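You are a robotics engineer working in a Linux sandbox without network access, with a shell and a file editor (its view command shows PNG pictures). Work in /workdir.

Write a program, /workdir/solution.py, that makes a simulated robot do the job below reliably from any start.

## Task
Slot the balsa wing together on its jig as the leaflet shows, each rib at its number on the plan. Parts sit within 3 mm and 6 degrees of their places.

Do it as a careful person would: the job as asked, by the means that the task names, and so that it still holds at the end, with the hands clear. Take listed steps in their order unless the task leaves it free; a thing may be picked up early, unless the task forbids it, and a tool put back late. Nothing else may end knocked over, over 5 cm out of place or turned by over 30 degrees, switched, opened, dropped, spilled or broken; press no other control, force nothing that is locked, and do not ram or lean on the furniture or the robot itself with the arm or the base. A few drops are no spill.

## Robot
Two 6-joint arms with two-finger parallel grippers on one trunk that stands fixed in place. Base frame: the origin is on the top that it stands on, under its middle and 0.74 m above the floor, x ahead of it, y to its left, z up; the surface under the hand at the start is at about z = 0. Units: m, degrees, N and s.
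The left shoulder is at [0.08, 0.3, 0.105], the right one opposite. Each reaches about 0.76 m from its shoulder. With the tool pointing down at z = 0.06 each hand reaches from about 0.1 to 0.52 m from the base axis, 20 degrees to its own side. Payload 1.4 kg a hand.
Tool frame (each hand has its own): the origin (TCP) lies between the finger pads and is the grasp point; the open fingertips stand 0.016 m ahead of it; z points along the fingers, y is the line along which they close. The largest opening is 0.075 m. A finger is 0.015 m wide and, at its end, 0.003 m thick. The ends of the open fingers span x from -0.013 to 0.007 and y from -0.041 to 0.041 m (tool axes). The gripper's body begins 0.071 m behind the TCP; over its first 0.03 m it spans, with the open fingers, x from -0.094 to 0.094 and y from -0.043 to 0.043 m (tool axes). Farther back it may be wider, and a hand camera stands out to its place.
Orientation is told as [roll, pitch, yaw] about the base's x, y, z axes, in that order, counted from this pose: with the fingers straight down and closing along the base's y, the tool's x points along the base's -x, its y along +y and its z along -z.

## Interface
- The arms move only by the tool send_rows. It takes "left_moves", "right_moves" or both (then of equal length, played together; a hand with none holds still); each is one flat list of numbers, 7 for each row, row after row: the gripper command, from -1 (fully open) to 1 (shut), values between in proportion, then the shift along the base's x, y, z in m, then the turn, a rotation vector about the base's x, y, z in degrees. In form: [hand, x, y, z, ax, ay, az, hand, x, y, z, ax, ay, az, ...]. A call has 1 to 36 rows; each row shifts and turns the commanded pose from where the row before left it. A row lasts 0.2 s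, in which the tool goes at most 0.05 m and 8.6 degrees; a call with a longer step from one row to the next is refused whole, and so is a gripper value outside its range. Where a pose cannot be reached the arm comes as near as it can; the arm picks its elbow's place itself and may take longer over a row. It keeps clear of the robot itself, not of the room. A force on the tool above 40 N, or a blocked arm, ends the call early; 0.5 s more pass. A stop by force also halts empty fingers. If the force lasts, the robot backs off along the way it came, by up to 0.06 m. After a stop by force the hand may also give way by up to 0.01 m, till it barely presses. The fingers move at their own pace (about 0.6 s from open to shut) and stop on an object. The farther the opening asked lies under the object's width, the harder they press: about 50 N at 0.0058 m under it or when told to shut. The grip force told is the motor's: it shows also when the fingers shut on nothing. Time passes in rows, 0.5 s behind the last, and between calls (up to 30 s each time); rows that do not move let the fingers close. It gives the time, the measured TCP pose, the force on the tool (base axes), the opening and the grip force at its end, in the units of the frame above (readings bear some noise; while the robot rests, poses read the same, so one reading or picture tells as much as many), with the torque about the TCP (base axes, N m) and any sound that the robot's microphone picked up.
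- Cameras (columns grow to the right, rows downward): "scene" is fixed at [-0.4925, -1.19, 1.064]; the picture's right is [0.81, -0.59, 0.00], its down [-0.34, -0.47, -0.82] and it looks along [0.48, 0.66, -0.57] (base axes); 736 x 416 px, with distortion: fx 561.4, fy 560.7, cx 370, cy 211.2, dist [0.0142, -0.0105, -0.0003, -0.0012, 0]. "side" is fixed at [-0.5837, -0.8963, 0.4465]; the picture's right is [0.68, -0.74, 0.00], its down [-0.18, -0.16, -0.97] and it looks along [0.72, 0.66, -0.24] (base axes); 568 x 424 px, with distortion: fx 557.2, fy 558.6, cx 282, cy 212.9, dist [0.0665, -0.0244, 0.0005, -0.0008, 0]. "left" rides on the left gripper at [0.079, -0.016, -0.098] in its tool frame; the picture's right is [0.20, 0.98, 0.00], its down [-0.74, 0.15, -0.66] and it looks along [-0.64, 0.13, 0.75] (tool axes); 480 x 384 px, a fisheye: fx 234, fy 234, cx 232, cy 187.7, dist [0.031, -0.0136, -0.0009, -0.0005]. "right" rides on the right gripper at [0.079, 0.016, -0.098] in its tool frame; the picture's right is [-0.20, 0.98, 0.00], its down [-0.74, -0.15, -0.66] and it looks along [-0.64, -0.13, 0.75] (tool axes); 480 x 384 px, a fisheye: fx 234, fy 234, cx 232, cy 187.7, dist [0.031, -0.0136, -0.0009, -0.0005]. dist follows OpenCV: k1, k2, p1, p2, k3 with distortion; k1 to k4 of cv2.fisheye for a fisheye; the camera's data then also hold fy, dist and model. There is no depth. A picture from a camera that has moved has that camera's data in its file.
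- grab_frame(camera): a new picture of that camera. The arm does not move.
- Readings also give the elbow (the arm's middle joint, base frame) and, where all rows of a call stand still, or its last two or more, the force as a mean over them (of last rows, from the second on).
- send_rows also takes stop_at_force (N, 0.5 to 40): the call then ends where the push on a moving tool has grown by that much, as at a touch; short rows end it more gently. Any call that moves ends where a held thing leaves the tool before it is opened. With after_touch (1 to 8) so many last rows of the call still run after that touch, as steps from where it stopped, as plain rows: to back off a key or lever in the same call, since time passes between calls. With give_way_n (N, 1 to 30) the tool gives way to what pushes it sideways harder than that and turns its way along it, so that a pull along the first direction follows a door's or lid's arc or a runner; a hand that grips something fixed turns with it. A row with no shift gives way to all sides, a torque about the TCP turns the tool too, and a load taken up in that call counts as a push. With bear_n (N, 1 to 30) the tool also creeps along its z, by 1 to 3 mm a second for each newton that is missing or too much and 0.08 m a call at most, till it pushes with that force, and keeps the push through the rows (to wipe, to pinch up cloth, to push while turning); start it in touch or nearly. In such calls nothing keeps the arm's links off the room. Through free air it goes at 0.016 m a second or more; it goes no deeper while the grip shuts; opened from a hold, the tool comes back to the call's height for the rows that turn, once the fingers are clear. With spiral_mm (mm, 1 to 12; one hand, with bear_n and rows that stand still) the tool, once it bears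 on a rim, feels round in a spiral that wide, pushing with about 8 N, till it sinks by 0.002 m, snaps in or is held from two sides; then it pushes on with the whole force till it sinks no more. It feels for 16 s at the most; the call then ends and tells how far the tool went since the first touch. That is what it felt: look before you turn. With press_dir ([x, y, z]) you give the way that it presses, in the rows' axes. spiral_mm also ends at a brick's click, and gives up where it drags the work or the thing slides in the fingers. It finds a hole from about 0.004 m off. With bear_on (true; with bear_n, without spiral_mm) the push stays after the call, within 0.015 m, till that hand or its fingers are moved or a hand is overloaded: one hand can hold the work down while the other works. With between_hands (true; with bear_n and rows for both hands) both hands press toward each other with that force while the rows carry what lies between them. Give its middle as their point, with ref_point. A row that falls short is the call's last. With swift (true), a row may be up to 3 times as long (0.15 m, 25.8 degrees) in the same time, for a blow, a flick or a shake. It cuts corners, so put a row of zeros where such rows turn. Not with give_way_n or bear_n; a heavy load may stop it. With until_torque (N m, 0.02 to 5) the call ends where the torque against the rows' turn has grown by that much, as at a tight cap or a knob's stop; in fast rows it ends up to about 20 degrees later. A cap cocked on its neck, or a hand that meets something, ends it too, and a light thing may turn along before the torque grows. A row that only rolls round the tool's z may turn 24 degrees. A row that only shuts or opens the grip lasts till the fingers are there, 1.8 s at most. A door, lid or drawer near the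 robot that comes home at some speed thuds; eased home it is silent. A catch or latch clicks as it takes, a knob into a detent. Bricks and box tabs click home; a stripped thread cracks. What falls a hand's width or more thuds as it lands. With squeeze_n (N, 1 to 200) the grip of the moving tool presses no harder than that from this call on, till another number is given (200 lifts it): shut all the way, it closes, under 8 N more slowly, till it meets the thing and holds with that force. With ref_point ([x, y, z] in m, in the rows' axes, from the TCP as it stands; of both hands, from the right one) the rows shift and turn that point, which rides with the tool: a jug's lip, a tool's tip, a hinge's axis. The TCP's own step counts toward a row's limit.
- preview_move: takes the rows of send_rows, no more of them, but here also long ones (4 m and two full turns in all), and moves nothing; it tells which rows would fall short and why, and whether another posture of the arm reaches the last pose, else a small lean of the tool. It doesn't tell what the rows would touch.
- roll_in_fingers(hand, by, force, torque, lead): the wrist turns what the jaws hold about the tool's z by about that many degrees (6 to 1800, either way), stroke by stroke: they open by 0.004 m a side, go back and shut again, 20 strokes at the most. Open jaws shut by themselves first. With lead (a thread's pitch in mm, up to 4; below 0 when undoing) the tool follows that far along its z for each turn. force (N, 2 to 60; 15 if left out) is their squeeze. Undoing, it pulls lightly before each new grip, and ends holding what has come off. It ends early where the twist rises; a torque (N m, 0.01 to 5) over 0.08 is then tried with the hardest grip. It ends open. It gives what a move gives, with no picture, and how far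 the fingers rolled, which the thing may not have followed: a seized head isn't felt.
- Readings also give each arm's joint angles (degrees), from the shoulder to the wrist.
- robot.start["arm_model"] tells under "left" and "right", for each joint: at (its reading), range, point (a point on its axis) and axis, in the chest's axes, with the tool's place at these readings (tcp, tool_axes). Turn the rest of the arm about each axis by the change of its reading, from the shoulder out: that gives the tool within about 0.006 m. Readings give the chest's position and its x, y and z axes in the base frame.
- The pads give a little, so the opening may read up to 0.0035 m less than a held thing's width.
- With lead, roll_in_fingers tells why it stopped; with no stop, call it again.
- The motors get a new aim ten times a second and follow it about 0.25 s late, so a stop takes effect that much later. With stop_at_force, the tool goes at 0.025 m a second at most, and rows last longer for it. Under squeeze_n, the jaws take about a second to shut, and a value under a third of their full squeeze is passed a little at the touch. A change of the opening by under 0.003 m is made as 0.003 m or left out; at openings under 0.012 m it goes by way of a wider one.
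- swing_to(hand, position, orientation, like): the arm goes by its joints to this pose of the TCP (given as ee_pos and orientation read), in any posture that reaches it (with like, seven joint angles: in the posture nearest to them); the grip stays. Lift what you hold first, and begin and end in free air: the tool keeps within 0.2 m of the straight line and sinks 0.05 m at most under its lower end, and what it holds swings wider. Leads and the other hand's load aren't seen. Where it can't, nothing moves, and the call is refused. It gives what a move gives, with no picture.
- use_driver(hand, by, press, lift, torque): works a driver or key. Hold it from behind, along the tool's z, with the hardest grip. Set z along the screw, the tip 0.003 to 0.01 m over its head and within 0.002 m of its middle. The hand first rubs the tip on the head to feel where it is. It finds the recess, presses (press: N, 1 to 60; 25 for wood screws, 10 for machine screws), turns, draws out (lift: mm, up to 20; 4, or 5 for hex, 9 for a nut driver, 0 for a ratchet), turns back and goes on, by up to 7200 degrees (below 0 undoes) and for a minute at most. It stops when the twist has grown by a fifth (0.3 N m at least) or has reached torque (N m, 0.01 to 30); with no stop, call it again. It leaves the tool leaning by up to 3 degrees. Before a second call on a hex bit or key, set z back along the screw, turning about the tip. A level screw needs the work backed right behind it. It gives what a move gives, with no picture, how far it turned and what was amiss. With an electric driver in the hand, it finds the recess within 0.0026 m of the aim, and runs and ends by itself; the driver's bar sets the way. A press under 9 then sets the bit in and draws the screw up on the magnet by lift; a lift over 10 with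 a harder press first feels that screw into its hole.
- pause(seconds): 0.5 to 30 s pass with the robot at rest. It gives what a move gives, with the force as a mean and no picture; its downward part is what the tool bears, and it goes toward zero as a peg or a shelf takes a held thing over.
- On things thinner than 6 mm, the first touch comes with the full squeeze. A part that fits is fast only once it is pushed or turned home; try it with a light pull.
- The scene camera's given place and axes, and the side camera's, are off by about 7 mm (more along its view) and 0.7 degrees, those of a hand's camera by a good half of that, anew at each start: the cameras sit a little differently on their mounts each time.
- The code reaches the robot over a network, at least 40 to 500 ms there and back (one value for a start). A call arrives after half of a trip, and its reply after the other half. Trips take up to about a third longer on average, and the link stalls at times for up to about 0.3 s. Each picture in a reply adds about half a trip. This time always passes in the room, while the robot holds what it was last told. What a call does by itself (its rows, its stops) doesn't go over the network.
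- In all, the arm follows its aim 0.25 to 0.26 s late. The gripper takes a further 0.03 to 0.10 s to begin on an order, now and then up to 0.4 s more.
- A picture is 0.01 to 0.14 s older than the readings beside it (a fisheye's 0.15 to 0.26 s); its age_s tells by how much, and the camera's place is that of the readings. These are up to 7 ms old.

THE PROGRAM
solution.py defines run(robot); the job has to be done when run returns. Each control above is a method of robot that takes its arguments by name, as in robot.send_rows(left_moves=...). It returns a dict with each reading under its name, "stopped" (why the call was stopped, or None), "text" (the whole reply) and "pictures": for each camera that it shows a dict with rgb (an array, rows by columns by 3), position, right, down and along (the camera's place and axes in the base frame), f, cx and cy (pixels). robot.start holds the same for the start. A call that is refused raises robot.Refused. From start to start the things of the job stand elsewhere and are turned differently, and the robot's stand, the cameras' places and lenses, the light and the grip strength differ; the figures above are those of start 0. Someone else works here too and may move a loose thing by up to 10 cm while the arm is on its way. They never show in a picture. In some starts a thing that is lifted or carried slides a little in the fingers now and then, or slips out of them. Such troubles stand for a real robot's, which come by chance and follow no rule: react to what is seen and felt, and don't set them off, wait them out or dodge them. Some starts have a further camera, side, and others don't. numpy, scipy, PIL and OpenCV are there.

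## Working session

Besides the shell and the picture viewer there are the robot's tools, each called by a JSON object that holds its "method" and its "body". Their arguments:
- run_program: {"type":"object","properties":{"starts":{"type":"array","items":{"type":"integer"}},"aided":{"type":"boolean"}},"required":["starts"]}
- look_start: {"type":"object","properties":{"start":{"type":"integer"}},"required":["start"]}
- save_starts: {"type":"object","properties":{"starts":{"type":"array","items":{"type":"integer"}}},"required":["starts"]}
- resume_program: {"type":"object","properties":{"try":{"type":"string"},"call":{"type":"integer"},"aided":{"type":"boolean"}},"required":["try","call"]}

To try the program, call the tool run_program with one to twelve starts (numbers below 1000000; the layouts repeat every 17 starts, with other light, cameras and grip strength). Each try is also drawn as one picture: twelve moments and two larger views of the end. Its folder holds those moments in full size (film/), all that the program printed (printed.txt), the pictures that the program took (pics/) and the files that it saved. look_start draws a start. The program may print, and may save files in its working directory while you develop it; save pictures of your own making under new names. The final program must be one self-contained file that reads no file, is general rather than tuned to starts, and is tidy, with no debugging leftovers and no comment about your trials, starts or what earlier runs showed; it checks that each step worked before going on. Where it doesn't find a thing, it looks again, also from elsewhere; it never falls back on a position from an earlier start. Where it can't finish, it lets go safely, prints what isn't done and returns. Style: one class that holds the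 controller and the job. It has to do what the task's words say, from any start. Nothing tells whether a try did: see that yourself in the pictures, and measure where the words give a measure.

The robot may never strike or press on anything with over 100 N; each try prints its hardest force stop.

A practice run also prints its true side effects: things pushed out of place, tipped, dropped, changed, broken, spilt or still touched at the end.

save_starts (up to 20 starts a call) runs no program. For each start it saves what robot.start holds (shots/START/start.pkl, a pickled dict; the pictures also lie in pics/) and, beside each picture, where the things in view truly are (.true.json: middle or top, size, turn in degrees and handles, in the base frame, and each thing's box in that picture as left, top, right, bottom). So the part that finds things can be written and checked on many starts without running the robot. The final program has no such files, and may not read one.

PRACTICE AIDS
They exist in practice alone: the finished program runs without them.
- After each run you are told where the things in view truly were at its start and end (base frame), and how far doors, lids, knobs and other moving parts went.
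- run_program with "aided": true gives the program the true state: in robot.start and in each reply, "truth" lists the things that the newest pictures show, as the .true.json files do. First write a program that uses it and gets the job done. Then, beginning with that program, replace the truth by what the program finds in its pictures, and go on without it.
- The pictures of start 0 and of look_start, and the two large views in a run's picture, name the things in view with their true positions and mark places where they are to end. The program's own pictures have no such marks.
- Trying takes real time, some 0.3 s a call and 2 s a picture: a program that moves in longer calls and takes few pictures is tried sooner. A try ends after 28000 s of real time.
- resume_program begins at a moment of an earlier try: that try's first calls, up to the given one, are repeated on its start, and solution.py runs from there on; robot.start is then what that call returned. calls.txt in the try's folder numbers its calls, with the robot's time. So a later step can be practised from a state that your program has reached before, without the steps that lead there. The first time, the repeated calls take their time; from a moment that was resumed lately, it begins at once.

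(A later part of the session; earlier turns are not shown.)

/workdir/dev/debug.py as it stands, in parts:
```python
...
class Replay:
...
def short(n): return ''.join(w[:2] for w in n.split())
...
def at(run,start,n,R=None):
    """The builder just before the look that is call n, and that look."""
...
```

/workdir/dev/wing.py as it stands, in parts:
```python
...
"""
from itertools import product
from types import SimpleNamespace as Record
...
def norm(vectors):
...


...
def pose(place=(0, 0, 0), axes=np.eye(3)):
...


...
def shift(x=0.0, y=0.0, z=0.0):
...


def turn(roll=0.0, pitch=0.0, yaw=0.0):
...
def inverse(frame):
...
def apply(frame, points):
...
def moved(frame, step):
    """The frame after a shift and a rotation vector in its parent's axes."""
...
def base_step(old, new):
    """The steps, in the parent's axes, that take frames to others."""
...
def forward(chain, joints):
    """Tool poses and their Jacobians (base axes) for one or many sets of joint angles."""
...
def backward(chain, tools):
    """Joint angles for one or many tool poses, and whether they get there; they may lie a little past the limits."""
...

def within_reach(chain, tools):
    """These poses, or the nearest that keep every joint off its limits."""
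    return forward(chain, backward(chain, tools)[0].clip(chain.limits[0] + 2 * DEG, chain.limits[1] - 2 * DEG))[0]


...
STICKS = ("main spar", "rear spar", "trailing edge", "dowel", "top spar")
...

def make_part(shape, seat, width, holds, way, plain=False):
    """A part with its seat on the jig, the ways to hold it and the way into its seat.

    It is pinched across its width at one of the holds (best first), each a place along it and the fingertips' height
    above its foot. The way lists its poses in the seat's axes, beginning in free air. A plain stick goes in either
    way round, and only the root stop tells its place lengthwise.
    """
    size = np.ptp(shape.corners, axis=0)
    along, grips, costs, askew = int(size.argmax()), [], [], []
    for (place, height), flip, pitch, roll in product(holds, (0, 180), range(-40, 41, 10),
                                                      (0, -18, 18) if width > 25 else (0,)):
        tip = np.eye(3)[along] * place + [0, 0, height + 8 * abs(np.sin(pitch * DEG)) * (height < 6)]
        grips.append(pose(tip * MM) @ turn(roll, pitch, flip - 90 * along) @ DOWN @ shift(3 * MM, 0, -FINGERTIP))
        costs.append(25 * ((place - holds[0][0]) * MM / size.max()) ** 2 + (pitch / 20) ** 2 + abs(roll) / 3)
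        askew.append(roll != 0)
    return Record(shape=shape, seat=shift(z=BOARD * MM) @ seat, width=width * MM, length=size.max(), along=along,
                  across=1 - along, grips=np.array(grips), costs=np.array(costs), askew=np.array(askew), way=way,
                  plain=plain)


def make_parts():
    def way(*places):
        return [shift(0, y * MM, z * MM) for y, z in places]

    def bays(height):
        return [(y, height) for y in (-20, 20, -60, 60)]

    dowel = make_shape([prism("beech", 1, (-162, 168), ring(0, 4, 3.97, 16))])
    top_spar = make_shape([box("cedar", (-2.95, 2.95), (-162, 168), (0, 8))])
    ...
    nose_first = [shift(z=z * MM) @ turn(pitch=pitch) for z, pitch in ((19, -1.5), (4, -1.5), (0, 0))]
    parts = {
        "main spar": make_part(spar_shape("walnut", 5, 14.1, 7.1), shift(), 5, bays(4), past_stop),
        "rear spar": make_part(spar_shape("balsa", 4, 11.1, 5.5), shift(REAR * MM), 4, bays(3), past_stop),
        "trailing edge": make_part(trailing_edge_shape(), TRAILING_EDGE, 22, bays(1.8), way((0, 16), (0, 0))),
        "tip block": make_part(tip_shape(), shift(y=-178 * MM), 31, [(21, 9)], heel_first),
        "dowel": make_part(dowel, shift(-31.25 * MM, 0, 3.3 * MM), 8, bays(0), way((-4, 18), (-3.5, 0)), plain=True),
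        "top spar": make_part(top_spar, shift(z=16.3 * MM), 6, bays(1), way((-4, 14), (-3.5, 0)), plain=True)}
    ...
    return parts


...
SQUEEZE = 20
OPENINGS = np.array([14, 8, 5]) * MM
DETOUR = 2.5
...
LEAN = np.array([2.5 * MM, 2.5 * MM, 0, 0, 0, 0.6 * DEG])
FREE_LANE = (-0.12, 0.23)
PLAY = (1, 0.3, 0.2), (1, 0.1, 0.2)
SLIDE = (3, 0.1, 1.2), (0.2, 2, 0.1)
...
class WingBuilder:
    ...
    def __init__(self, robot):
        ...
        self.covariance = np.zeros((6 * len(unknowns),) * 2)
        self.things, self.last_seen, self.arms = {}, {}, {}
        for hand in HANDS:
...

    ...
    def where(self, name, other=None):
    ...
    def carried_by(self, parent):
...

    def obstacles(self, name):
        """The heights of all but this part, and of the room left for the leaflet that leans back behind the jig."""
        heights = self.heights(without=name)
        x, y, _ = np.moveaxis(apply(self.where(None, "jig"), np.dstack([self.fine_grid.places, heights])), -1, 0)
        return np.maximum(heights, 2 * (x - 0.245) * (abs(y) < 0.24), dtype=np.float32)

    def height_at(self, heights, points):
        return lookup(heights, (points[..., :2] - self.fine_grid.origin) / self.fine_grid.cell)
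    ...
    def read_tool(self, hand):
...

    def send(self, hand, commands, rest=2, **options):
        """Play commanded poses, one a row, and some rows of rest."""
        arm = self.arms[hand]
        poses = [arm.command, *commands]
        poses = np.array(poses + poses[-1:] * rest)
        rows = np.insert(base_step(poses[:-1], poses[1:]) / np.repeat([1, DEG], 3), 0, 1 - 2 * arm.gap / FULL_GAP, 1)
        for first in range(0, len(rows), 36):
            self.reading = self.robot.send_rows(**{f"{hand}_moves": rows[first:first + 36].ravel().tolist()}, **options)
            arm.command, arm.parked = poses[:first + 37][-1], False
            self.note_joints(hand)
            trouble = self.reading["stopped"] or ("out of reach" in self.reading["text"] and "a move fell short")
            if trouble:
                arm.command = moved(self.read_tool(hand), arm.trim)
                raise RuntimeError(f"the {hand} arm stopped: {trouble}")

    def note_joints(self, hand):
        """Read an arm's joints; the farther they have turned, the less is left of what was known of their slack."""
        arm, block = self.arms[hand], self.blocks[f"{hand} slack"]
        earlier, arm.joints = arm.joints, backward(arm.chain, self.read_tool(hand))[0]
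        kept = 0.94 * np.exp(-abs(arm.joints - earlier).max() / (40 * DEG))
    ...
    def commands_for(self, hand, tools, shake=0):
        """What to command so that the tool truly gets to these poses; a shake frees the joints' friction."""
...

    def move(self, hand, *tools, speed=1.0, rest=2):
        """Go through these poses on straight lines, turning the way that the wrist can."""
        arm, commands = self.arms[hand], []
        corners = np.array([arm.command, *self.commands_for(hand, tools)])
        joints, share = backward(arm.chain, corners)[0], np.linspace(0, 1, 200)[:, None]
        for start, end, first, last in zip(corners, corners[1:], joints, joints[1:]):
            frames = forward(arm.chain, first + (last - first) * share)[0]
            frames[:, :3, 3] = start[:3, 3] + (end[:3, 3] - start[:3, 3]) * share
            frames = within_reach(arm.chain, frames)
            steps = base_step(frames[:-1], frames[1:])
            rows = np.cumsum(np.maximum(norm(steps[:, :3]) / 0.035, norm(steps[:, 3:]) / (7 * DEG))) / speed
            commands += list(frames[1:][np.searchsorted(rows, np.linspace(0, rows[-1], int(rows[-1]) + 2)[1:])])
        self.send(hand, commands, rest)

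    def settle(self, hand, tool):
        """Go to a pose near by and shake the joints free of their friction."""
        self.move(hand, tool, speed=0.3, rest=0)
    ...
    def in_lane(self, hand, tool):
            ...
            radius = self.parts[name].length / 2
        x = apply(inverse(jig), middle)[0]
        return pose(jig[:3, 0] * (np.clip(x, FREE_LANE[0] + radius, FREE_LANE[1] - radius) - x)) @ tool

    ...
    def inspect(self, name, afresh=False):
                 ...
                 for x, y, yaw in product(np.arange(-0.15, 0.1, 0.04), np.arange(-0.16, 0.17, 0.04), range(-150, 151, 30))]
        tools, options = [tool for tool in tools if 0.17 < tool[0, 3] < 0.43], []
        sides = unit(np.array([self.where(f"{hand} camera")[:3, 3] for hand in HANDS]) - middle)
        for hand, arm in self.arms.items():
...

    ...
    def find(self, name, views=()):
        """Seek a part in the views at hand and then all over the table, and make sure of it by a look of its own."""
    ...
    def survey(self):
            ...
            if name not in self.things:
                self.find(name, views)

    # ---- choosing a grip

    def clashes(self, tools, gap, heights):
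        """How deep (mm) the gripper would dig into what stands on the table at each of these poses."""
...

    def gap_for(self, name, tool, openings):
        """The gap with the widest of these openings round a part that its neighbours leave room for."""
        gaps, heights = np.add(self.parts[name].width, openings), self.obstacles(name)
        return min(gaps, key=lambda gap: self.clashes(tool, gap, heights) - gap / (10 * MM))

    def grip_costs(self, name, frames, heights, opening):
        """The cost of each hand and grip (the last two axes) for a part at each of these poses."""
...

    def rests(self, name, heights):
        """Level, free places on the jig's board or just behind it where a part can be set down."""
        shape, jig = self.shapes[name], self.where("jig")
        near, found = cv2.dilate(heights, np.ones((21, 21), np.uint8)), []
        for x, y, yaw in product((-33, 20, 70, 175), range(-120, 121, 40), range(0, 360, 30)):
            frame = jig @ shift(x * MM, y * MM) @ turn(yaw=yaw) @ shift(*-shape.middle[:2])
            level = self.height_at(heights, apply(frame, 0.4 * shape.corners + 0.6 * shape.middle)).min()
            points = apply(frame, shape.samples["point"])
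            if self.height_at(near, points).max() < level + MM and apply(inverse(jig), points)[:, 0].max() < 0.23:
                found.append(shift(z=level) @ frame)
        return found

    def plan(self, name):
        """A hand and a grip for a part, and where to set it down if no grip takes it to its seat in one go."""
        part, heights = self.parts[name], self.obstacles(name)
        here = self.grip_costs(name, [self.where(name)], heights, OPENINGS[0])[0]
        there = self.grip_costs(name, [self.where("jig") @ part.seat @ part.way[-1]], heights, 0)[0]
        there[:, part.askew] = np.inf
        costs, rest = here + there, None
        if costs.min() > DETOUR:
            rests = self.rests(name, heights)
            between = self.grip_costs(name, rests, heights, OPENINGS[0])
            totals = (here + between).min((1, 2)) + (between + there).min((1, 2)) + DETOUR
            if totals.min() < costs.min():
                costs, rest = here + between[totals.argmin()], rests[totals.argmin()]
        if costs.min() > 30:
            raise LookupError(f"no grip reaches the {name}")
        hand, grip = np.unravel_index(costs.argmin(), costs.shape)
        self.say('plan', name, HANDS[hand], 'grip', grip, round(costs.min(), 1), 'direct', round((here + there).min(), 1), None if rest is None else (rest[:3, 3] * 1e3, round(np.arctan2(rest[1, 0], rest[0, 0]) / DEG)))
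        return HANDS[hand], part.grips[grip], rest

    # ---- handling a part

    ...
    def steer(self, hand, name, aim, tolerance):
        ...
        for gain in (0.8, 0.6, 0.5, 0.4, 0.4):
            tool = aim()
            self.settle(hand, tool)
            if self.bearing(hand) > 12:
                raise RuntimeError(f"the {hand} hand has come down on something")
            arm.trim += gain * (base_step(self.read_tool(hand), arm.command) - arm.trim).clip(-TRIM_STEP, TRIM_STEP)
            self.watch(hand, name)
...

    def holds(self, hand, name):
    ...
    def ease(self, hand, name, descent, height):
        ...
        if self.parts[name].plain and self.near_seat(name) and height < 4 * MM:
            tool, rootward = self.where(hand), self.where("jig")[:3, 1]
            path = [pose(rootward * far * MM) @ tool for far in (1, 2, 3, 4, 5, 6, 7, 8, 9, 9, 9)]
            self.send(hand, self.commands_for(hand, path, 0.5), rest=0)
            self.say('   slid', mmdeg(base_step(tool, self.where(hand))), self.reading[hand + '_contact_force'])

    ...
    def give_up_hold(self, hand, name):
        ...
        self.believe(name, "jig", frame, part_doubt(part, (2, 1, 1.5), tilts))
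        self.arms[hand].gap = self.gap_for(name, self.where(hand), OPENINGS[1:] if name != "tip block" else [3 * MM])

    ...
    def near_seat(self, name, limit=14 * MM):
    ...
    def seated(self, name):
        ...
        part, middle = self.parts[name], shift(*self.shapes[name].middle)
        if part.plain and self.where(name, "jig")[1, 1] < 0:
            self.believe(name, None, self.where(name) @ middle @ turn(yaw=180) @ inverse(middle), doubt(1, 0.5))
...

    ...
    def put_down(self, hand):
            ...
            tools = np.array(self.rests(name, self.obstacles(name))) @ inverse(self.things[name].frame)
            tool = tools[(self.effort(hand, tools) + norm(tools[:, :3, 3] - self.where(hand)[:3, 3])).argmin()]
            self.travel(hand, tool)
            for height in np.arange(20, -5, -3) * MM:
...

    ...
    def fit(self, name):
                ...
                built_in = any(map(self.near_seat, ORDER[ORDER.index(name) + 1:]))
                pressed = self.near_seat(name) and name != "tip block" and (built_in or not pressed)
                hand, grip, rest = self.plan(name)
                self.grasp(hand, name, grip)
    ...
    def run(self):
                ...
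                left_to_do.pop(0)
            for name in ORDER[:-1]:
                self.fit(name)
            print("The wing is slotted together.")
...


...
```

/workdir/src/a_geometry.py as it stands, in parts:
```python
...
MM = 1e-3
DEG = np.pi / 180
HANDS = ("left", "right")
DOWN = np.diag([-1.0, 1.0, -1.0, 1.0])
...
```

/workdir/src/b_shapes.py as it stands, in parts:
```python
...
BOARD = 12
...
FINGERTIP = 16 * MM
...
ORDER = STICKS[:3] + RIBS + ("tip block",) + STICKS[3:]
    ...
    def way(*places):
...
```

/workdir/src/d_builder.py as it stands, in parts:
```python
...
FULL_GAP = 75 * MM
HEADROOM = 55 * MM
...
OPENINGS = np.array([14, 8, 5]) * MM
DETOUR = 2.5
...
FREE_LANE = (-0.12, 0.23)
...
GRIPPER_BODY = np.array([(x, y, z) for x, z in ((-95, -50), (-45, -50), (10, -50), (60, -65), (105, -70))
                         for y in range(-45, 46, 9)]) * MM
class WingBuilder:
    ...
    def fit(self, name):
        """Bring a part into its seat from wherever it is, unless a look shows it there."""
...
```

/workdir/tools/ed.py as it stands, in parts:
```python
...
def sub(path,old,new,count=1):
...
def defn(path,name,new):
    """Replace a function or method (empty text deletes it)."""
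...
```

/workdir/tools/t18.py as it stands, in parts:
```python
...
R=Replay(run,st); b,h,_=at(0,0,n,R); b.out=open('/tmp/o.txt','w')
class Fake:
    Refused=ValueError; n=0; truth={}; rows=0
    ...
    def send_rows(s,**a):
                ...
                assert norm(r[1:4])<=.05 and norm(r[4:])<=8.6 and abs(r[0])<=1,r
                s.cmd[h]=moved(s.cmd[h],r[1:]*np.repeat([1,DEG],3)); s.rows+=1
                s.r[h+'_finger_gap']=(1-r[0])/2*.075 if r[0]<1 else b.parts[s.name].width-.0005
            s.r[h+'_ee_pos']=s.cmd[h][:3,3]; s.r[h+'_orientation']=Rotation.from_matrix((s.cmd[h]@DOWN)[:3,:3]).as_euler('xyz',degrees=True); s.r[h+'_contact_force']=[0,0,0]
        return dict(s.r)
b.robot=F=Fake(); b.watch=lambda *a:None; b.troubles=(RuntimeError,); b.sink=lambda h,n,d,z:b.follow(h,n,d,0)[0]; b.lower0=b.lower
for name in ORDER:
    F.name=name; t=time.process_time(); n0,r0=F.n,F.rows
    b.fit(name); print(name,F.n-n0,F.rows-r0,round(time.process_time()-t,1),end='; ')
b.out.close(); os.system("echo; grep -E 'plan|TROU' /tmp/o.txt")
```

```bash
cd /workdir && cp -r src src_014 && python - <<'E'
import sys; sys.path.insert(0,'tools')
from ed import *
# ---- shapes / grips
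defn(B,'make_part','''
def make_part(shape, seat, width, holds, way, plain=False, cants=(0,)):
    """A part with its seat on the jig, the ways to hold it and the way into its seat.

    It is pinched across its width at one of the holds (best first), each a place along it and the fingertips' height
    above its foot. The way lists its poses in the seat's axes, beginning in free air. A plain stick goes in either
    way round, and only the root stop tells its place lengthwise. To fetch a part from afar, the fingers may lean
    across it by one of the cants.
    """
    size = np.ptp(shape.corners, axis=0)
    along, grips, costs = int(size.argmax()), [], []
    for (place, height), flip, pitch in product(holds, (0, 180), range(-40, 41, 10)):
        tip = np.eye(3)[along] * place + [0, 0, height + 8 * abs(np.sin(pitch * DEG)) * (height < 6)]
        grips.append(pose(tip * MM) @ turn(0, pitch, flip - 90 * along) @ DOWN @ shift(3 * MM, 0, -FINGERTIP))
        costs.append(25 * ((place - holds[0][0]) * MM / size.max()) ** 2 + (pitch / 20) ** 2)
    return Record(shape=shape, seat=shift(z=BOARD * MM) @ seat, width=width * MM, length=size.max(), along=along,
                  across=1 - along, grips=np.array(grips), costs=np.array(costs), way=way, plain=plain, cants=cants)
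''')
sub(B,'''    parts = {
''','''    root_first = [shift(x * MM, y * MM, z * MM) @ turn(roll=roll)
                  for x, y, z, roll in ((-0.7, -4, 24, -3), (-0.7, -4, 18, -3), (-0.7, 4, 13, -3), (0, 3, 0, 0))]
    parts = {
''')
sub(B,'[(21, 9)], heel_first),','[(21, 9)], heel_first, cants=(0, -9, 9, -18, 18)),')
sub(B,'bays(0), way((-4, 18), (-3.5, 0)), plain=True)','bays(0), root_first, plain=True)')

# ---- builder
sub(D,'OPENINGS = np.array([14, 8, 5]) * MM','OPENINGS = np.array([14, 8, 5, 3]) * MM')
sub(D,'FREE_LANE = (-0.12, 0.23)\n','NEAR_LIMIT = -0.12\nLEAFLET_REACH = 0.24\n')
sub(D,'self.things, self.last_seen, self.arms = {}, {}, {}','self.things, self.last_seen, self.arms, self.far_limit = {}, {}, {}, 0.155')
defn(D,'obstacles','''
    def obstacles(self, name):
        """The heights of all but this part, and of the room left for the leaflet that leans back behind the jig."""
        heights = self.heights(without=name)
        x, y, _ = np.moveaxis(apply(self.where(None, "jig"), np.dstack([self.fine_grid.places, heights])), -1, 0)
        return np.maximum(heights, 2 * (x - self.far_limit) * (abs(y) < LEAFLET_REACH), dtype=np.float32)
''')
defn(D,'send','''
    def send(self, hand, commands, rest=2, **options):
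        """Play commanded poses, one a row where a row can go that far, and some rows of rest."""
        arm, units = self.arms[hand], np.repeat([1, DEG], 3)
        poses = [arm.command, *commands]
        poses = np.array(poses + poses[-1:] * rest)
        steps = base_step(poses[:-1], poses[1:])
        counts = rows_for(steps, 1.15).astype(int) + 1
        steps = np.repeat(steps / counts[:, None], counts, 0)
        for batch in np.split(steps, range(36, len(steps), 36)):
            rows = np.insert(batch / units, 0, 1 - 2 * arm.gap / FULL_GAP, 1)
            self.reading = self.robot.send_rows(**{f"{hand}_moves": rows.ravel().tolist()}, **options)
            arm.command, arm.parked = reduce(moved, batch, arm.command), False
            self.note_joints(hand)
            trouble = self.reading["stopped"] or ("out of reach" in self.reading["text"] and "a move fell short")
            if trouble:
                arm.command = moved(self.read_tool(hand), arm.trim)
                raise RuntimeError(f"the {hand} arm stopped: {trouble}")
''')
sub(A,'from itertools import product','from functools import reduce\nfrom itertools import product')
sub(A,'''def within_reach(chain, tools):''','''def rows_for(steps, speed):
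    """How many rows each of these steps takes."""
    return np.maximum(norm(steps[:, :3]) / 0.035, norm(steps[:, 3:]) / (7 * DEG)) / speed


def within_reach(chain, tools):''')
defn(D,'move','''
    def move(self, hand, *tools, speed=1.0, rest=2):
        """Go through these poses on straight lines, turning the way that the wrist can without dipping the load."""
        arm, commands = self.arms[hand], []
        corners = np.array([arm.command, *self.commands_for(hand, tools)])
        joints, share = backward(arm.chain, corners)[0], np.linspace(0, 1, 200)[:, None]
        for start, end, first, last in zip(corners, corners[1:], joints, joints[1:]):
            frames = forward(arm.chain, first + (last - first) * share)[0]
            frames[:, :3, 3] = start[:3, 3] + (end[:3, 3] - start[:3, 3]) * share
            lows = self.lowest(hand, frames)
            frames[:, 2, 3] += (min(lows[0], lows[-1]) - lows).clip(0)
            frames = within_reach(arm.chain, frames)
            rows = np.cumsum(rows_for(base_step(frames[:-1], frames[1:]), speed))
            commands += list(frames[1:][np.searchsorted(rows, np.linspace(0, rows[-1], int(rows[-1]) + 2)[1:])])
        self.send(hand, commands, rest)
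''')
defn(D,'raised','''
    def lowest(self, hand, tools):
        """The height of the lowest point of the fingertips and what they hold, at each of these poses."""
        load = [apply(self.things[name].frame, self.shapes[name].corners) for name in self.carried_by(hand)]
        return (tools[..., 2, :3] @ np.vstack([[0, 0, FINGERTIP], *load]).T).min(-1) + tools[..., 2, 3]

    def raised(self, hand, tool):
        """A pose lifted till the hand and its load clear everything on the table."""
        return shift(z=max(0, HEADROOM - self.lowest(hand, tool))) @ tool
''')
sub(D,"return pose(jig[:3, 0] * (np.clip(x, FREE_LANE[0] + radius, FREE_LANE[1] - radius) - x)) @ tool",
      "return pose(jig[:3, 0] * (max(min(x, self.far_limit - radius), NEAR_LIMIT + radius) - x)) @ tool")
defn(D,'effort','''
    def spare(self, hand, tools):
        """For these poses: how many degrees an arm's joints have to spare, and its elbow's bend."""
        arm = self.arms[hand]
        joints, reached = backward(arm.chain, self.where(None, f"{hand} foot") @ tools)
        joints -= arm.offset
        spare = np.minimum(joints - arm.chain.limits[0], arm.chain.limits[1] - joints).min(-1) / DEG
        return np.where(reached, spare, -20), joints[..., 2] / DEG

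    def effort(self, hand, tools):
        """How awkward these poses are for an arm; infinite where it has no room to spare."""
        spare, elbow = self.spare(hand, tools)
        return np.where((spare > 5) & (elbow > 20), (2.4 - spare / 6).clip(0) ** 2 + (2 - elbow / 35).clip(0) ** 2, np.inf)
''')
sub(D,'''        tools, options = [tool for tool in tools if 0.17 < tool[0, 3] < 0.43], []
''','''        tools, options = np.array([tool for tool in tools if 0.17 < tool[0, 3] < 0.43]), []
        tools = tools[self.clashes(shift(z=-25 * MM) @ tools, FULL_GAP, self.obstacles(name)) == 0]
''')
sub(D,'''                self.find(name, views)

    # ---- choosing''','''                self.find(name, views)
                x, y, _ = apply(self.where(name, "jig"), self.shapes[name].corners).T
                self.far_limit = max(self.far_limit, *(x + 0.02) * (abs(y) < LEAFLET_REACH - 0.05))

    # ---- choosing''')
defn(D,'gap_for','''
    def gap_for(self, name, tool, openings):
        """The gap with the widest of these openings round a part that its neighbours leave room for."""
        gaps, heights = np.add(self.parts[name].width, openings), self.obstacles(name)
        return min(gaps, key=lambda gap: sum(self.clashes(tool, gap + more, heights) for more in (0, 3 * MM)) - gap / (5 * MM))
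''')
sub(D,'''        """Level, free places on the jig's board or just behind it where a part can be set down."""''','''        """Level, free places on the jig's board or beside it where a part can be set down."""''')
sub(D,'product((-33, 20, 70, 175), range','product((-92, -33, 20, 70, 168), range')
sub(D,'''            if self.height_at(near, points).max() < level + MM and apply(inverse(jig), points)[:, 0].max() < 0.23:
''','''            if self.height_at(near, points).max() < level + MM and apply(inverse(jig), points)[:, 0].min() > NEAR_LIMIT - 0.03:
''')
defn(D,'plan','''
    def plan(self, name):
        """A hand and a grip for a part, and where to set it down if no grip takes it to its seat in one go."""
        part, heights, middle = self.parts[name], self.obstacles(name), shift(*self.shapes[name].middle)
        cants = np.array([middle @ turn(roll=cant) @ inverse(middle) for cant in part.cants])
        here = self.grip_costs(name, self.where(name) @ cants, heights, OPENINGS[1]) + np.abs(part.cants)[:, None, None] / 6
        there = self.grip_costs(name, [self.where("jig") @ part.seat @ part.way[-1]], heights, 0)[0]
        costs, rest = here[:1] + there, None
        rests = self.rests(name, heights) if costs.min() > DETOUR else []
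        if rests:
            between = self.grip_costs(name, rests, heights, OPENINGS[0])
            totals = (here.min(0) + between).min((1, 2)) + (between + there).min((1, 2)) + DETOUR
            if totals.min() < costs.min():
                costs, rest = here + between[totals.argmin()], rests[totals.argmin()]
        if costs.min() > 30:
            raise LookupError(f"no grip reaches the {name}")
        cant, hand, grip = np.unravel_index(costs.argmin(), costs.shape)
        self.say('plan', name, HANDS[hand], 'grip', grip, 'cant', part.cants[cant], round(costs.min(), 1), 'direct', round((here[0] + there).min(), 1), None if rest is None else (rest[:3, 3] * 1e3, round(np.arctan2(rest[1, 0], rest[0, 0]) / DEG)))
        return HANDS[hand], cants[cant] @ part.grips[grip], rest
''')
sub(D,'''            tool = aim()
            self.settle(hand, tool)
''','''            tool = aim()
            if self.spare(hand, tool)[0] < 1.5:
                raise RuntimeError(f"the {hand} arm doesn't reach where the {name} needs it")
            self.settle(hand, tool)
''')
sub(D,'''            tool, rootward = self.where(hand), self.where("jig")[:3, 1]
            path = [pose(rootward * far * MM) @ tool for far in (1, 2, 3, 4, 5, 6, 7, 8, 9, 9, 9)]
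''','''            tool, rootward, slide = self.where(hand), self.where("jig")[:3, 1], 5.5 * MM - self.parts[name].way[-1][1, 3]
            path = [pose(rootward * min(far * MM, slide)) @ tool for far in range(1, 12)]
''')
sub(D,'''            tool = tools[(self.effort(hand, tools) + norm(tools[:, :3, 3] - self.where(hand)[:3, 3])).argmin()]
''','''            distances = norm(tools[:, :3, 3] - self.where(hand)[:3, 3])
            tool = tools[(self.spare(hand, tools)[0].clip(max=10) - 10 * distances).argmax()]
''')
sub(D,'OPENINGS[1:] if name != "tip block" else [3 * MM])','OPENINGS[-1:] if name == "tip block" else OPENINGS[1:-1])')
sub(D,'''                pressed = self.near_seat(name) and name != "tip block" and (built_in or not pressed)
''','''                if built_in and name == "tip block":
                    break
                pressed = self.near_seat(name) and name != "tip block" and (built_in or not pressed)
''')
sub(D,'for name in ORDER[:-1]:\n                self.fit(name)','for name in ORDER[1:-1]:\n                self.fit(name)')
E
./mk; for s in 1 2 4 5 7 10 11 12 13 16; do echo -n "$s: "; grep -m1 -B3 plan runs/014_start$s/dbg.txt | grep -o '^\[[0-9]*\]' | tail -1; grep -A8 -m1 plan runs/014_start$s/dbg.txt | grep -m1 look | cut -c1-20; done
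```

```text
1: [69]
[73]   look l le:73/
2: [50]
[55]   look l le:59/
4: [50]
[54]   look r ri:45/
5: [114]
[119]   look r ri:53
7: [49]
[53]   look l le:70/
10: [66]
[70]   look r ri:71/
11: [47]
[51]   look l le:27/
12: [47]
[51]   look l le:27/
13: [49]
[54]   look l le:61/
16: [51]
[55]   look l le:74/
```

```bash
cd /workdir && python - <<'E'
import sys; sys.path.insert(0,'tools')
from ed import *
p='tools/t18.py'
sub(p,"class Fake:","""for nm in ('tip block','main spar'):
    x,y,_=apply(b.where(nm,'jig'),b.shapes[nm].corners).T; b.far_limit=max(b.far_limit,*(x+.02)*(abs(y)<.19))
print('far',round(b.far_limit,3))
class Fake:""")
sub(p,"s.rows+=1\n","""s.rows+=1
                T=b.where(None,'jig')@b.where(h+' foot')@forward(b.arms[h].chain,backward(b.arms[h].chain,s.cmd[h])[0]+b.arms[h].offset)[0]
                P=apply(T,np.vstack([GRIPPER_BODY,[0,0,.016]]+[apply(b.things[n].frame,b.shapes[n].corners) for n in b.carried_by(h)])); P=P[abs(P[:,1])<.22]
                if len(P): s.far=max(s.far,(P[:,0]-P[:,2]/2).max())
""")
sub(p,"F.name=name;","F.name=name; F.far=0;")
sub(p,"print(name,F.n-n0,F.rows-r0,round(time.process_time()-t,1),end='; ')","print(short(name),F.n-n0,F.rows-r0,round(F.far*1e3),end='; ')")
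sub(p,"grep -E 'plan|TROU' /tmp/o.txt","grep -E 'plan (ma|ti)|TROU' /tmp/o.txt")
E
(python tools/t18.py 14 2 55; python tools/t18.py 14 10 70; python tools/t18.py 14 16 55;  python tools/t18.py 14 11 51; python tools/t18.py 14 13 54) 2>&1 | cut -c1-420
```

```text
[0] plan main spar left grip 4 cant 0 0.0 direct 0.0 None
[316] plan tip block right grip 11 cant 18 11.9 direct inf (array([184.17, 216.5 ,   0.  ]), -92)
[336] plan tip block left grip 14 cant -9 2.6 direct 8.3 (array([180.35, 128.08,   0.  ]), 88)
[355] plan tip block right grip 3 cant 0 0.3 direct 0.3 None
far 0.155
masp 19 118 181; resp 19 129 196; tred 19 147 170; ri1 40 331 124; ri2 40 344 95; ri3 40 350 91; ri4 20 162 86; ri5 20 171 93; ri6 39 322 77; ri7 20 174 72; ri8 20 173 150; ri9 20 171 70; tibl 59 533 75; do 40 312 177; tosp 39 284 176; far 0.155
masp 19 105 49; resp 20 143 196; tred 19 135 166; ri1 20 155 139; ri2 20 171 95; ri3 39 318 90; ri4 20 174 86; ri5 20 171 85; ri6 39 314 77; ri7 20 174 73; ri8 20 173 149; ri9 20 171 70; tibl 38 283 101; Traceback (most recent call last):
  File "/workdir/tools/t18.py", line 28, in <module>
    b.fit(name); print(short(name),F.n-n0,F.rows-r0,round(F.far*1e3),end='; ')
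    ~~~~~^^^^^^
  File "/workdir/dev/wing.py", line 1561, in fit
    hand, grip, rest = self.plan(name)
                       ~~~~~~~~~^^^^^^
  File "/workdir/dev/wing.py", line 1301, in plan
    raise LookupError(f"no grip reaches the {name}")
LookupError: no grip reaches the dowel

[0] plan main spar left grip 4 cant 0 0.0 direct 0.0 None
[316] plan tip block right grip 11 cant 0 7.4 direct 33.1 (array([168.99, 202.85,   0.  ]), -85)
[335] plan tip block left grip 5 cant 0 0.3 direct 6.7 (array([168.48, 194.28,   0.  ]), 95)
[355] plan tip block right grip 2 cant 0 2.4 direct 2.4 None
far 0.194
masp 19 122 139; resp 19 138 194; tred 19 131 170; ri1 40 335 122; ri2 40 342 95; ri3 40 347 91; ri4 20 163 86; ri5 20 169 92; ri6 39 316 78; ri7 20 172 72; ri8 20 169 149; ri9 20 169 70; tibl 59 521 173; do 21 176 175; tosp 20 150 171; 
[0] plan main spar left grip 4 cant 0 0.1 direct 0.1 None
[236] plan tip block right grip 12 cant 0 0.4 direct inf (array([456.35, -93.67,   0.  ]), -87)
[255] plan tip block right grip 5 cant 0 5.0 direct 5.0 None
far 0.236
masp 19 128 206; resp 19 137 205; tred 19 132 190; ri1 20 155 140; ri2 20 170 95; ri3 20 169 191; ri4 20 169 86; ri5 20 169 83; ri6 20 171 215; ri7 20 169 73; ri8 20 151 149; ri9 19 130 104; tibl 38 267 215; do 21 152 197; tosp 20 150 190; 
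[0] plan main spar left grip 41 cant 0 1.2 direct 1.2 None
[296] plan tip block right grip 6 cant 0 2.7 direct 2.7 None
far 0.237
masp 19 116 210; resp 19 130 204; tred 19 139 184; ri1 40 322 137; ri2 40 318 109; ri3 40 340 188; ri4 19 149 86; ri5 20 174 92; ri6 20 173 215; ri7 20 171 72; ri8 20 171 149; ri9 20 171 70; tibl 20 171 230; do 21 169 194; tosp 20 143 186; 
```

```bash
cd /workdir && python tools/t18.py 14 2 55 >/dev/null; grep -E "plan (re|tr|do|to)" /tmp/o.txt; python - <<'E'
import sys; sys.path[:0]=['dev']
from debug import *
R=Replay(14,'10'); b,h,_=at(0,0,70,R)
for n in STICKS: print(n,b.things[n].parent,b.where(n,'jig')[:3,3]*1e3)
n='dowel'; H=b.obstacles(n); p=b.parts[n]
print(b.grip_costs(n,[b.where(n)],H,.008)[0].min(1), b.grip_costs(n,[b.where('jig')@p.seat@p.way[-1]],H,0)[0].min(1))
print(b.where('jig'))
E
```

```text
[19] plan rear spar left grip 22 cant 0 0.3 direct 0.3 None
[38] plan trailing edge left grip 3 cant 0 0.2 direct 0.2 None
[375] plan dowel left grip 13 cant 0 0.0 direct inf (array([184.13, 235.26,   0.  ]), 178)
[395] plan dowel left grip 4 cant 0 0.5 direct 0.5 None
[415] plan top spar left grip 13 cant 0 0.0 direct inf (array([184.13, 235.26,   0.  ]), 178)
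[434] plan top spar left grip 4 cant 0 0.0 direct 0.0 None
main spar None [ 14.97 -18.45  11.88]
rear spar stick rack [106.71 263.89  12.09]
trailing edge stick rack [111.69 381.83  12.23]
dowel stick rack [114.93 295.74  12.13]
top spar stick rack [114.75 329.75  12.02]
[ 0. inf] [0. 0.]
[[ 1.   -0.01  0.    0.28]
 [ 0.01  1.    0.   -0.02]
 [ 0.    0.    1.    0.  ]
 [ 0.    0.    0.    1.  ]]
```

```bash
cd /workdir && python - <<'E'
import sys; sys.path[:0]=['dev']
from debug import *
for st,k in (('10',70),('2',55),('16',55)):
    R=Replay(14,st); b,h,_=at(0,0,k,R)
    n='dowel'; H=b.obstacles(n); p=b.parts[n]
    print(b.grip_costs(n,[b.where(n)],H,.008)[0][0,:18], '\n',b.grip_costs(n,[b.where('jig')@p.seat@p.way[-1]],H,0)[0][0,:18])
    print(backward(b.arms['left'].chain,np.array([b.where(n)@p.grips[4],b.where('jig')@p.seat@p.grips[4]]))[0]/DEG, b.arms['left'].offset/DEG)
E
```

```text
[8.26 1.12 0.5  0.12 0.   1.46  inf  inf  inf  inf  inf  inf  inf  inf  inf  inf  inf  inf] 
 [11.05  1.12  0.5   0.12  0.     inf   inf   inf   inf   inf   inf   inf   inf   inf   inf   inf   inf   inf]
[[  3.72  29.55  89.45  61.01  90.03   4.39]
 [ 63.75  37.39  76.23  66.37  90.   -25.59]] [-0.27  0.44  0.12  1.49 -0.73 -0.9 ]
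[8.64 1.12 0.5  0.12 0.18  inf  inf  inf  inf  inf  inf  inf  inf  inf  inf  inf  inf  inf] 
 [2.   1.12 0.5  0.12 0.   0.52  inf  inf  inf  inf  inf  inf  inf  inf  inf  inf  inf  inf]
[[-14.18  33.16  83.83  63.06  89.88 -15.79]
 [ 54.38  11.69 113.43  54.88  90.   -37.32]] [ 0.3   0.64 -0.26 -3.82 -1.65  0.79]
[8.71 1.12 0.5  0.12 0.    inf  inf  inf  inf  inf  inf  inf  inf  inf  inf  inf  inf  inf] 
 [3.44 4.17 5.4  3.79 6.27 6.4   inf  inf  inf  inf  inf  inf  inf  inf  inf  inf  inf  inf]
[[-17.83  26.21  94.56  59.23  89.92 -13.29]
 [ 54.66  13.07 111.76  55.17  90.   -30.68]] [-0.72  0.25 -0.27 -2.13 -2.15 -5.21]
```

```bash
cd /workdir && python - <<'E'
import sys; sys.path.insert(0,'tools')
from ed import *
sub(D,'self.where(name, "jig")[1, 1] < 0:','self.where(name, "jig")[1, 1] < -0.3:')
sub(D,'range(-120, 121, 40), range(0, 360, 30)','range(-245, 121, 40), range(0, 360, 30)')
defn(D,'obstacles','''
    def obstacles(self, name):
        """The heights of all but this part, with room for the arms' feet and the leaflet that leans behind the jig."""
        heights, places = self.heights(without=name), self.fine_grid.places
        for arm in self.arms.values():
            heights[norm(places - arm.chain.points[0, :2]) < 0.11] = 0.2
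        x, y, _ = np.moveaxis(apply(self.where(None, "jig"), np.dstack([places, heights])), -1, 0)
        return np.maximum(heights, 2 * (x - self.far_limit) * (abs(y) < LEAFLET_REACH), dtype=np.float32)
''')
E
./mk; (python tools/t18.py 14 2 55; python tools/t18.py 14 10 70; python tools/t18.py 14 16 55;  python tools/t18.py 14 11 51; python tools/t18.py 14 5 119; python tools/t18.py 14 4 54) 2>&1 | cut -c1-420
```

```text
[0] plan main spar left grip 4 cant 0 0.0 direct 0.0 None
[316] plan tip block right grip 11 cant 18 11.8 direct inf (array([176.92, -28.39,   0.  ]), -92)
[335] plan tip block left grip 0 cant 0 24.8 direct 24.8 None
far 0.155
masp 19 118 181; resp 19 129 196; tred 19 147 170; ri1 40 331 124; ri2 40 343 95; ri3 40 350 91; ri4 20 162 86; ri5 20 171 93; ri6 39 322 77; ri7 20 174 72; ri8 20 173 150; ri9 20 171 70; tibl 39 324 76; do 20 157 175; tosp 20 141 171; 
[0] plan main spar right grip 13 cant 0 0.0 direct 0.0 None
[276] plan tip block right grip 2 cant 0 2.2 direct 10.2 (array([188.37, -93.67,   0.  ]), 91)
[295] plan tip block right grip 4 cant 0 0.0 direct 0.0 None
far 0.155
masp 19 105 49; resp 20 143 196; tred 19 135 166; ri1 20 155 139; ri2 20 171 95; ri3 39 318 90; ri4 20 174 86; ri5 20 171 85; ri6 39 315 77; ri7 20 174 73; ri8 20 173 149; ri9 20 154 134; tibl 38 268 134; do 21 155 174; tosp 20 151 169; 
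[0] plan main spar left grip 4 cant 0 0.0 direct 0.0 None
[316] plan tip block right grip 12 cant 0 5.6 direct 33.1 (array([188.86, -41.35,   0.  ]), -85)
[335] plan tip block right grip 15 cant 9 6.6 direct 22.8 (array([450.74, -68.7 ,   0.  ]), 95)
[354] plan tip block right grip 3 cant 0 0.7 direct 0.7 None
far 0.194
masp 19 122 139; resp 19 138 194; tred 19 131 170; ri1 40 316 148; ri2 40 327 148; ri3 40 347 91; ri4 20 163 86; ri5 20 169 92; ri6 39 309 78; ri7 20 172 72; ri8 20 169 149; ri9 20 169 70; tibl 57 428 184; do 21 176 175; tosp 20 150 171; 
[0] plan main spar left grip 4 cant 0 0.1 direct 0.1 None
[236] plan tip block right grip 12 cant 0 0.4 direct inf (array([ 459.06, -138.58,    0.  ]), -87)
[255] plan tip block right grip 4 cant 0 4.5 direct 4.5 None
far 0.236
masp 19 128 206; resp 19 137 205; tred 19 132 190; ri1 20 155 140; ri2 20 170 95; ri3 20 169 191; ri4 20 169 86; ri5 20 169 83; ri6 20 171 215; ri7 20 169 73; ri8 20 151 149; ri9 19 130 104; tibl 38 267 215; do 21 152 197; tosp 20 150 190; 
[0] plan main spar right grip 13 cant 0 0.0 direct 0.0 None
[237] plan tip block right grip 3 cant 0 0.2 direct 0.2 None
far 0.223
masp 19 118 156; resp 20 144 194; tred 19 135 176; ri1 20 155 140; ri2 20 171 95; ri3 20 171 192; ri4 20 171 86; ri5 20 171 83; ri6 20 173 216; ri7 20 171 73; ri8 20 152 149; ri9 19 130 102; tibl 19 131 203; do 21 154 185; tosp 20 151 179; 
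[0] plan main spar right grip 12 cant 0 0.8 direct 0.8 None
[276] plan tip block right grip 3 cant 0 7.7 direct 7.7 None
far 0.234
masp 19 130 206; resp 20 149 203; tred 19 131 190; ri1 40 332 100; ri2 40 340 96; ri3 20 163 205; ri4 19 129 86; ri5 20 169 92; ri6 20 171 215; ri7 20 169 72; ri8 20 156 149; ri9 19 143 119; tibl 19 127 212; do 21 163 196; tosp 20 149 191; 
```

```bash
cd /workdir && grep -h "plan tip" runs/014_start{4,11,16}/dbg.txt | head -20 | cut -c1-120; python - <<'E'
import sys; sys.path[:0]=['dev']
from debug import *
for st,k in (('4',54),('16',55),('11',51)):
    R=Replay(14,st); b,h,_=at(0,0,k,R)
    n='tip block'; x,y,_=apply(b.where(n,'jig'),b.shapes[n].corners).T; b.far_limit=max(b.far_limit,*(x+.02)*(abs(y)<.19))
    del b.things['main spar']
    H=b.obstacles(n); p=b.parts[n]; T=b.where(n)@p.grips; S=b.where('jig')@p.seat@p.way[-1]@p.grips
    print(st,b.where(n,'jig')[:3,3]*1e3,'\n',b.clashes(T,.039,H),'\n',b.spare('right',T)[0].round(),'\n',b.spare('right',shift(z=.055)@T)[0].round(),'\n seat',b.clashes(S,.031,H),'\n',b.spare('right',shift(z=.055)@S)[0].round())
E
```

```text
[531] plan tip block right grip 9 7.8 direct 7.8 None
[764] plan tip block right grip 12 17.6 direct 17.6 None
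[778] plan tip block right grip 12 22.2 direct 22.2 None
[792] plan tip block right grip 12 22.1 direct 22.1 None
[806] plan tip block right grip 12 22.1 direct 22.1 None
[820] plan tip block right grip 12 22.0 direct 22.0 None
[834] plan tip block right grip 12 22.1 direct 22.1 None
[848] plan tip block right grip 12 22.2 direct 22.2 None
[862] plan tip block right grip 12 22.0 direct 22.0 None
[876] plan tip block right grip 12 22.1 direct 22.1 None
[890] plan tip block right grip 12 22.1 direct 22.1 None
[447] plan tip block right grip 36 0.4 direct inf (array([463.34, -93.24,   0.  ]), -87)
[478] plan tip block right grip 15 0.6 direct 0.6 None
[543] plan tip block left grip 3 10.1 direct 24.8 (array([438.35, 184.63,   0.  ]), -85)
[557] plan tip block left grip 3 10.3 direct 26.4 (array([438.35, 184.63,   0.  ]), -85)
[594] plan tip block left grip 48 8.8 direct 8.8 None
4 [ 196.28 -167.58   -0.19] 
 [16.13  0.    0.    0.    0.    0.    0.   11.16 31.05 29.93  5.6   0.    0.    0.    0.    0.    5.11 24.85] 
 [ 51.  44.  35.  24.  12. -20. -20. -20. -20. -20. -20. -20.  -9.  -5.  -1.   1.   3.   4.] 
 [ 42.  33.  23.  11. -20. -20. -20. -20. -20. -20. -20. -20.  -9.  -5.  -1.   1.   3.   4.] 
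 seat [3.52 2.23 0.79 0.   0.   0.   0.   0.   2.75 3.52 1.84 0.61 0.   0.   0.   0.   0.   0.  ] 
 [ 36.  43.  50.  41.  32.  23.  13.   2. -20. -20. -20. -20. -20. -20. -20.  -5.   1.   5.]
16 [ 158.75 -122.33   -0.36] 
 [17.33  6.68  5.7   4.65  3.57  3.84  4.1   4.34  9.38 17.    7.64  6.36  4.98  3.57  2.83  3.27  4.15 20.3 ] 
 [-20. -20. -12.  -7.  -3.   0.   3.   5.   7.  50.  41.  33.  23.  13.  -0. -20. -20. -20.] 
 [-20. -20. -20.  -7.  -3.   0.   3.   5.   7.  38.  30.  21.  11.  -1. -20. -20. -20. -20.] 
 seat [3.52 2.23 0.79 0.   0.   0.   0.   0.   2.75 2.95 1.84 0.   0.   0.   0.   0.   0.   0.  ] 
 [ 38.  45.  45.  36.  27.  16.   5.  -6. -20. -20. -20. -20. -20. -20. -20. -20.  -4.  -0.]
11 [189.67 -37.47  -0.58] 
 [67.19 40.94 12.96  0.    0.    0.    0.    0.   12.69  7.71  0.    0.    0.    0.    0.   11.81 33.68 53.42] 
 [-20. -20. -20. -20. -20. -20. -20. -20. -20.  58.  56.  43.  30.  14. -20. -20. -20. -20.] 
 [-20. -20. -20. -20. -20. -20. -20. -20. -20.  58.  45.  32.  17.  -1. -20. -20. -20. -20.] 
 seat [3.52 2.23 0.79 0.   0.   0.   0.   0.   2.75 3.52 1.84 0.   0.   0.   0.   0.   0.   0.  ] 
 [ 28.  36.  44.  35.  26.  17.   8.  -1. -20. -20. -20. -20. -20. -20. -20. -20. -20. -20.]
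```

```bash
cd /workdir && python - <<'E'
import sys; sys.path.insert(0,'tools')
from ed import *
defn(D,'rests','''
    def rests(self, name, heights):
        """Level, free places where a part can be set down: on the jig's board, beside it and in the rib rack."""
        shape, near, found = self.shapes[name], cv2.dilate(heights, np.ones((21, 21), np.uint8)), []
        places = [self.where("jig") @ shift(x * MM, y * MM) for x in (-92, -33, 20, 70, 168) for y in range(-120, 121, 40)]
        places += [self.where("rib rack") @ shift(20 * MM, y * MM) for y in range(-80, 81, 40)]
        for place, yaw in product(places, range(0, 360, 30)):
            frame = place @ turn(yaw=yaw) @ shift(*-shape.middle[:2])
            level = self.height_at(heights, apply(frame, 0.4 * shape.corners + 0.6 * shape.middle)).min()
            points = apply(frame, shape.samples["point"])
            if self.height_at(near, points).max() < level + MM and points[:, 0].min() > NEAR_LIMIT:
                found.append(shift(z=level) @ frame)
        return found
''')
sub(D,'NEAR_LIMIT = -0.12','NEAR_LIMIT = 0.15')
sub(D,'''        x = apply(inverse(jig), middle)[0]
        return pose(jig[:3, 0] * (max(min(x, self.far_limit - radius), NEAR_LIMIT + radius) - x)) @ tool''',
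'''        back = min(0, self.far_limit - radius - apply(inverse(jig), middle)[0])
        return shift(max(back, NEAR_LIMIT + radius - middle[0])) @ tool''')
sub(D,'''@ part.way[-1]], heights, 0)[0]''','''@ part.way[-1]], heights, -2 * MM)[0]''')
sub(D,'''            between = self.grip_costs(name, rests, heights, OPENINGS[0])
            totals = (here.min(0) + between).min((1, 2)) + (between + there).min((1, 2)) + DETOUR
            if totals.min() < costs.min():
                costs, rest = here + between[totals.argmin()], rests[totals.argmin()]
''','''            between, onward = self.grip_costs(name, rests, heights, OPENINGS[0]), there
            for _ in range(2):
                by_rest = between + (between + onward).min((1, 2), keepdims=True) + DETOUR
                onward = np.minimum(there, by_rest.min(0) + DETOUR)
            totals = (here.min(0) + by_rest).min((1, 2))
            if totals.min() < costs.min():
                costs, rest = here + between[totals.argmin()], rests[totals.argmin()]
''')
E
./mk; (python tools/t18.py 14 2 55; python tools/t18.py 14 10 70; python tools/t18.py 14 16 55;  python tools/t18.py 14 11 51; python tools/t18.py 14 13 54; python tools/t18.py 14 4 54) 2>&1 | cut -c1-420
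```

```text
[0] plan main spar left grip 4 cant 0 0.0 direct 0.0 None
[316] plan tip block right grip 11 cant 18 11.8 direct inf (array([178.25,  16.59,   0.  ]), -92)
[335] plan tip block left grip 0 cant 0 23.8 direct 23.8 None
far 0.155
masp 19 118 178; resp 19 129 187; tred 19 148 159; ri1 40 331 124; ri2 40 344 95; ri3 40 350 91; ri4 20 162 86; ri5 20 171 93; ri6 39 322 77; ri7 20 174 72; ri8 20 173 150; ri9 20 171 70; tibl 39 334 76; do 20 158 165; tosp 20 142 162; 
[0] plan main spar right grip 13 cant 0 0.0 direct 0.0 None
[276] plan tip block right grip 2 cant 0 2.7 direct 2.7 None
far 0.155
masp 19 105 49; resp 20 143 188; tred 19 135 159; ri1 20 155 139; ri2 20 171 95; ri3 39 317 90; ri4 20 174 86; ri5 20 171 85; ri6 39 316 77; ri7 20 174 73; ri8 20 173 149; ri9 20 154 134; tibl 19 129 134; do 21 154 166; tosp 20 152 161; 
[0] plan main spar left grip 4 cant 0 0.0 direct 0.0 None
[316] plan tip block left grip 3 cant 9 12.5 direct 24.5 (array([427.62, 215.36,   0.  ]), 95)
[336] plan tip block left grip 13 cant 0 0.1 direct inf (array([184.7 ,  -5.07,   0.  ]), 95)
[355] plan tip block right grip 4 cant 0 0.0 direct 0.0 None
far 0.194
masp 19 122 138; resp 19 138 215; tred 19 130 194; ri1 40 316 148; ri2 40 325 148; ri3 40 345 91; ri4 20 163 86; ri5 20 169 92; ri6 39 316 86; ri7 20 172 72; ri8 20 169 149; ri9 20 169 70; tibl 59 498 184; do 21 176 197; tosp 20 150 193; 
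[0] plan main spar left grip 4 cant 0 0.1 direct 0.1 None
[236] plan tip block right grip 12 cant 0 0.4 direct inf (array([456.35, -93.67,   0.  ]), -87)
[255] plan tip block right grip 5 cant 0 0.5 direct 0.5 None
far 0.236
masp 19 128 205; resp 19 137 200; tred 19 132 191; ri1 20 155 140; ri2 20 170 95; ri3 20 169 191; ri4 20 169 86; ri5 20 169 83; ri6 20 171 215; ri7 20 169 73; ri8 20 151 149; ri9 19 130 104; tibl 38 267 215; do 21 151 195; tosp 20 149 187; 
[0] plan main spar left grip 41 cant 0 1.2 direct 1.2 None
[296] plan tip block right grip 6 cant 0 2.7 direct 2.7 None
far 0.237
masp 19 116 210; resp 19 130 204; tred 19 139 184; ri1 40 323 137; ri2 40 319 109; ri3 40 341 188; ri4 19 149 86; ri5 20 174 92; ri6 20 173 215; ri7 20 171 72; ri8 20 171 149; ri9 20 171 70; tibl 20 171 230; do 21 169 194; tosp 20 143 186; 
[0] plan main spar right grip 12 cant 0 0.8 direct 0.8 None
[276] plan tip block right grip 3 cant 0 1.1 direct 1.1 None
far 0.234
masp 19 130 213; resp 20 148 215; tred 19 130 202; ri1 40 334 100; ri2 40 342 96; ri3 20 163 205; ri4 19 129 86; ri5 20 169 92; ri6 20 171 215; ri7 20 169 72; ri8 20 156 149; ri9 19 143 119; tibl 19 127 212; do 21 163 202; tosp 20 148 199; 
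```

```bash
cd /workdir && python - <<'E'
import sys; sys.path.insert(0,'tools')
from ed import *
defn(D,'rests','''
    def rests(self, name, heights):
        """Free places that bear a part level: on the jig's board, beside it and on the empty rib rack."""
        shape, found = self.shapes[name], []
        near, firm = cv2.dilate(heights, np.ones((21, 21), np.uint8)), cv2.erode(heights, np.ones((5, 5), np.uint8))
        places = [self.where("jig") @ shift(x * MM, y * MM) for x in (-92, -33, 20, 70, 168) for y in range(-120, 121, 40)]
        if not self.carried_by("rib rack"):
            places += [self.where("rib rack") @ shift(20 * MM, y * MM) for y in (-82, -16, 16, 82)]
        for place, yaw in product(places, range(0, 360, 30)):
            frame = place @ turn(yaw=yaw) @ shift(*-shape.middle[:2])
            points = apply(frame, shape.samples["point"])
            frame[2, 3] = self.height_at(near, points).max()
            borne = (shape.samples["point"] - shape.middle)[self.height_at(firm, points) > frame[2, 3] - MM]
            stance = np.minimum(borne.max(0, initial=0), -borne.min(0, initial=0)) / np.ptp(shape.corners, axis=0)
            if stance[:2].min() > 0.2 and points[:, 0].min() > NEAR_LIMIT:
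                found.append(frame)
        return found
''')
E
./mk; (python tools/t18.py 14 2 55; python tools/t18.py 14 10 70; python tools/t18.py 14 16 55;  python tools/t18.py 14 11 51;  grep "plan rib" /tmp/o.txt | head -0; python tools/t18.py 14 7 53;  grep "plan rib" /tmp/o.txt) 2>&1 | grep -v masp| cut -c1-420
```

```text
[0] plan main spar left grip 4 cant 0 0.0 direct 0.0 None
[316] plan tip block right grip 7 cant 9 7.1 direct inf (array([ 254.5 , -173.3 ,   13.21]), -62)
[336] plan tip block right grip 4 cant 0 0.0 direct 0.0 None
far 0.155
[0] plan main spar right grip 13 cant 0 0.0 direct 0.0 None
[276] plan tip block right grip 2 cant 0 2.7 direct 2.7 None
far 0.155
[0] plan main spar left grip 4 cant 0 0.0 direct 0.0 None
[316] plan tip block right grip 12 cant 0 5.6 direct 24.5 (array([ 281.4 , -176.38,   13.57]), -55)
[335] plan tip block right grip 4 cant 0 0.0 direct 0.0 None
far 0.194
[0] plan main spar left grip 4 cant 0 0.1 direct 0.1 None
[236] plan tip block right grip 12 cant 0 0.4 direct inf (array([ 313.84, -290.83,   13.23]), -117)
[255] plan tip block right grip 5 cant 0 0.2 direct 0.2 None
far 0.236
[0] plan main spar left grip 13 cant 0 0.0 direct inf (array([286.98,  88.29,  12.  ]), 151)
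[19] plan main spar left grip 4 cant 0 0.0 direct 0.0 None
[315] plan tip block left grip 11 cant 0 1.4 direct 5.5 (array([179.18, -55.27,   0.  ]), 91)
[335] plan tip block right grip 4 cant 0 0.0 direct 0.0 None
far 0.231
[96] plan rib 1 left grip 4 cant 0 0.0 direct 0.0 None
[116] plan rib 2 right grip 13 cant 0 0.0 direct 16.4 (array([178.59,   0.23,   0.  ]), -89)
[136] plan rib 2 left grip 4 cant 0 0.0 direct 0.0 None
[156] plan rib 3 right grip 13 cant 0 0.0 direct 4.6 (array([178.64,  -2.02,   0.  ]), -89)
[176] plan rib 3 left grip 4 cant 0 0.0 direct 0.0 None
[196] plan rib 4 left grip 1 cant 0 2.4 direct 2.4 None
[215] plan rib 5 right grip 3 cant 0 0.7 direct 0.7 None
[235] plan rib 6 right grip 4 cant 0 0.8 direct 0.8 None
[255] plan rib 7 right grip 4 cant 0 0.0 direct 0.0 None
[275] plan rib 8 right grip 4 cant 0 0.0 direct 0.0 None
[295] plan rib 9 right grip 4 cant 0 0.0 direct 0.0 None
```

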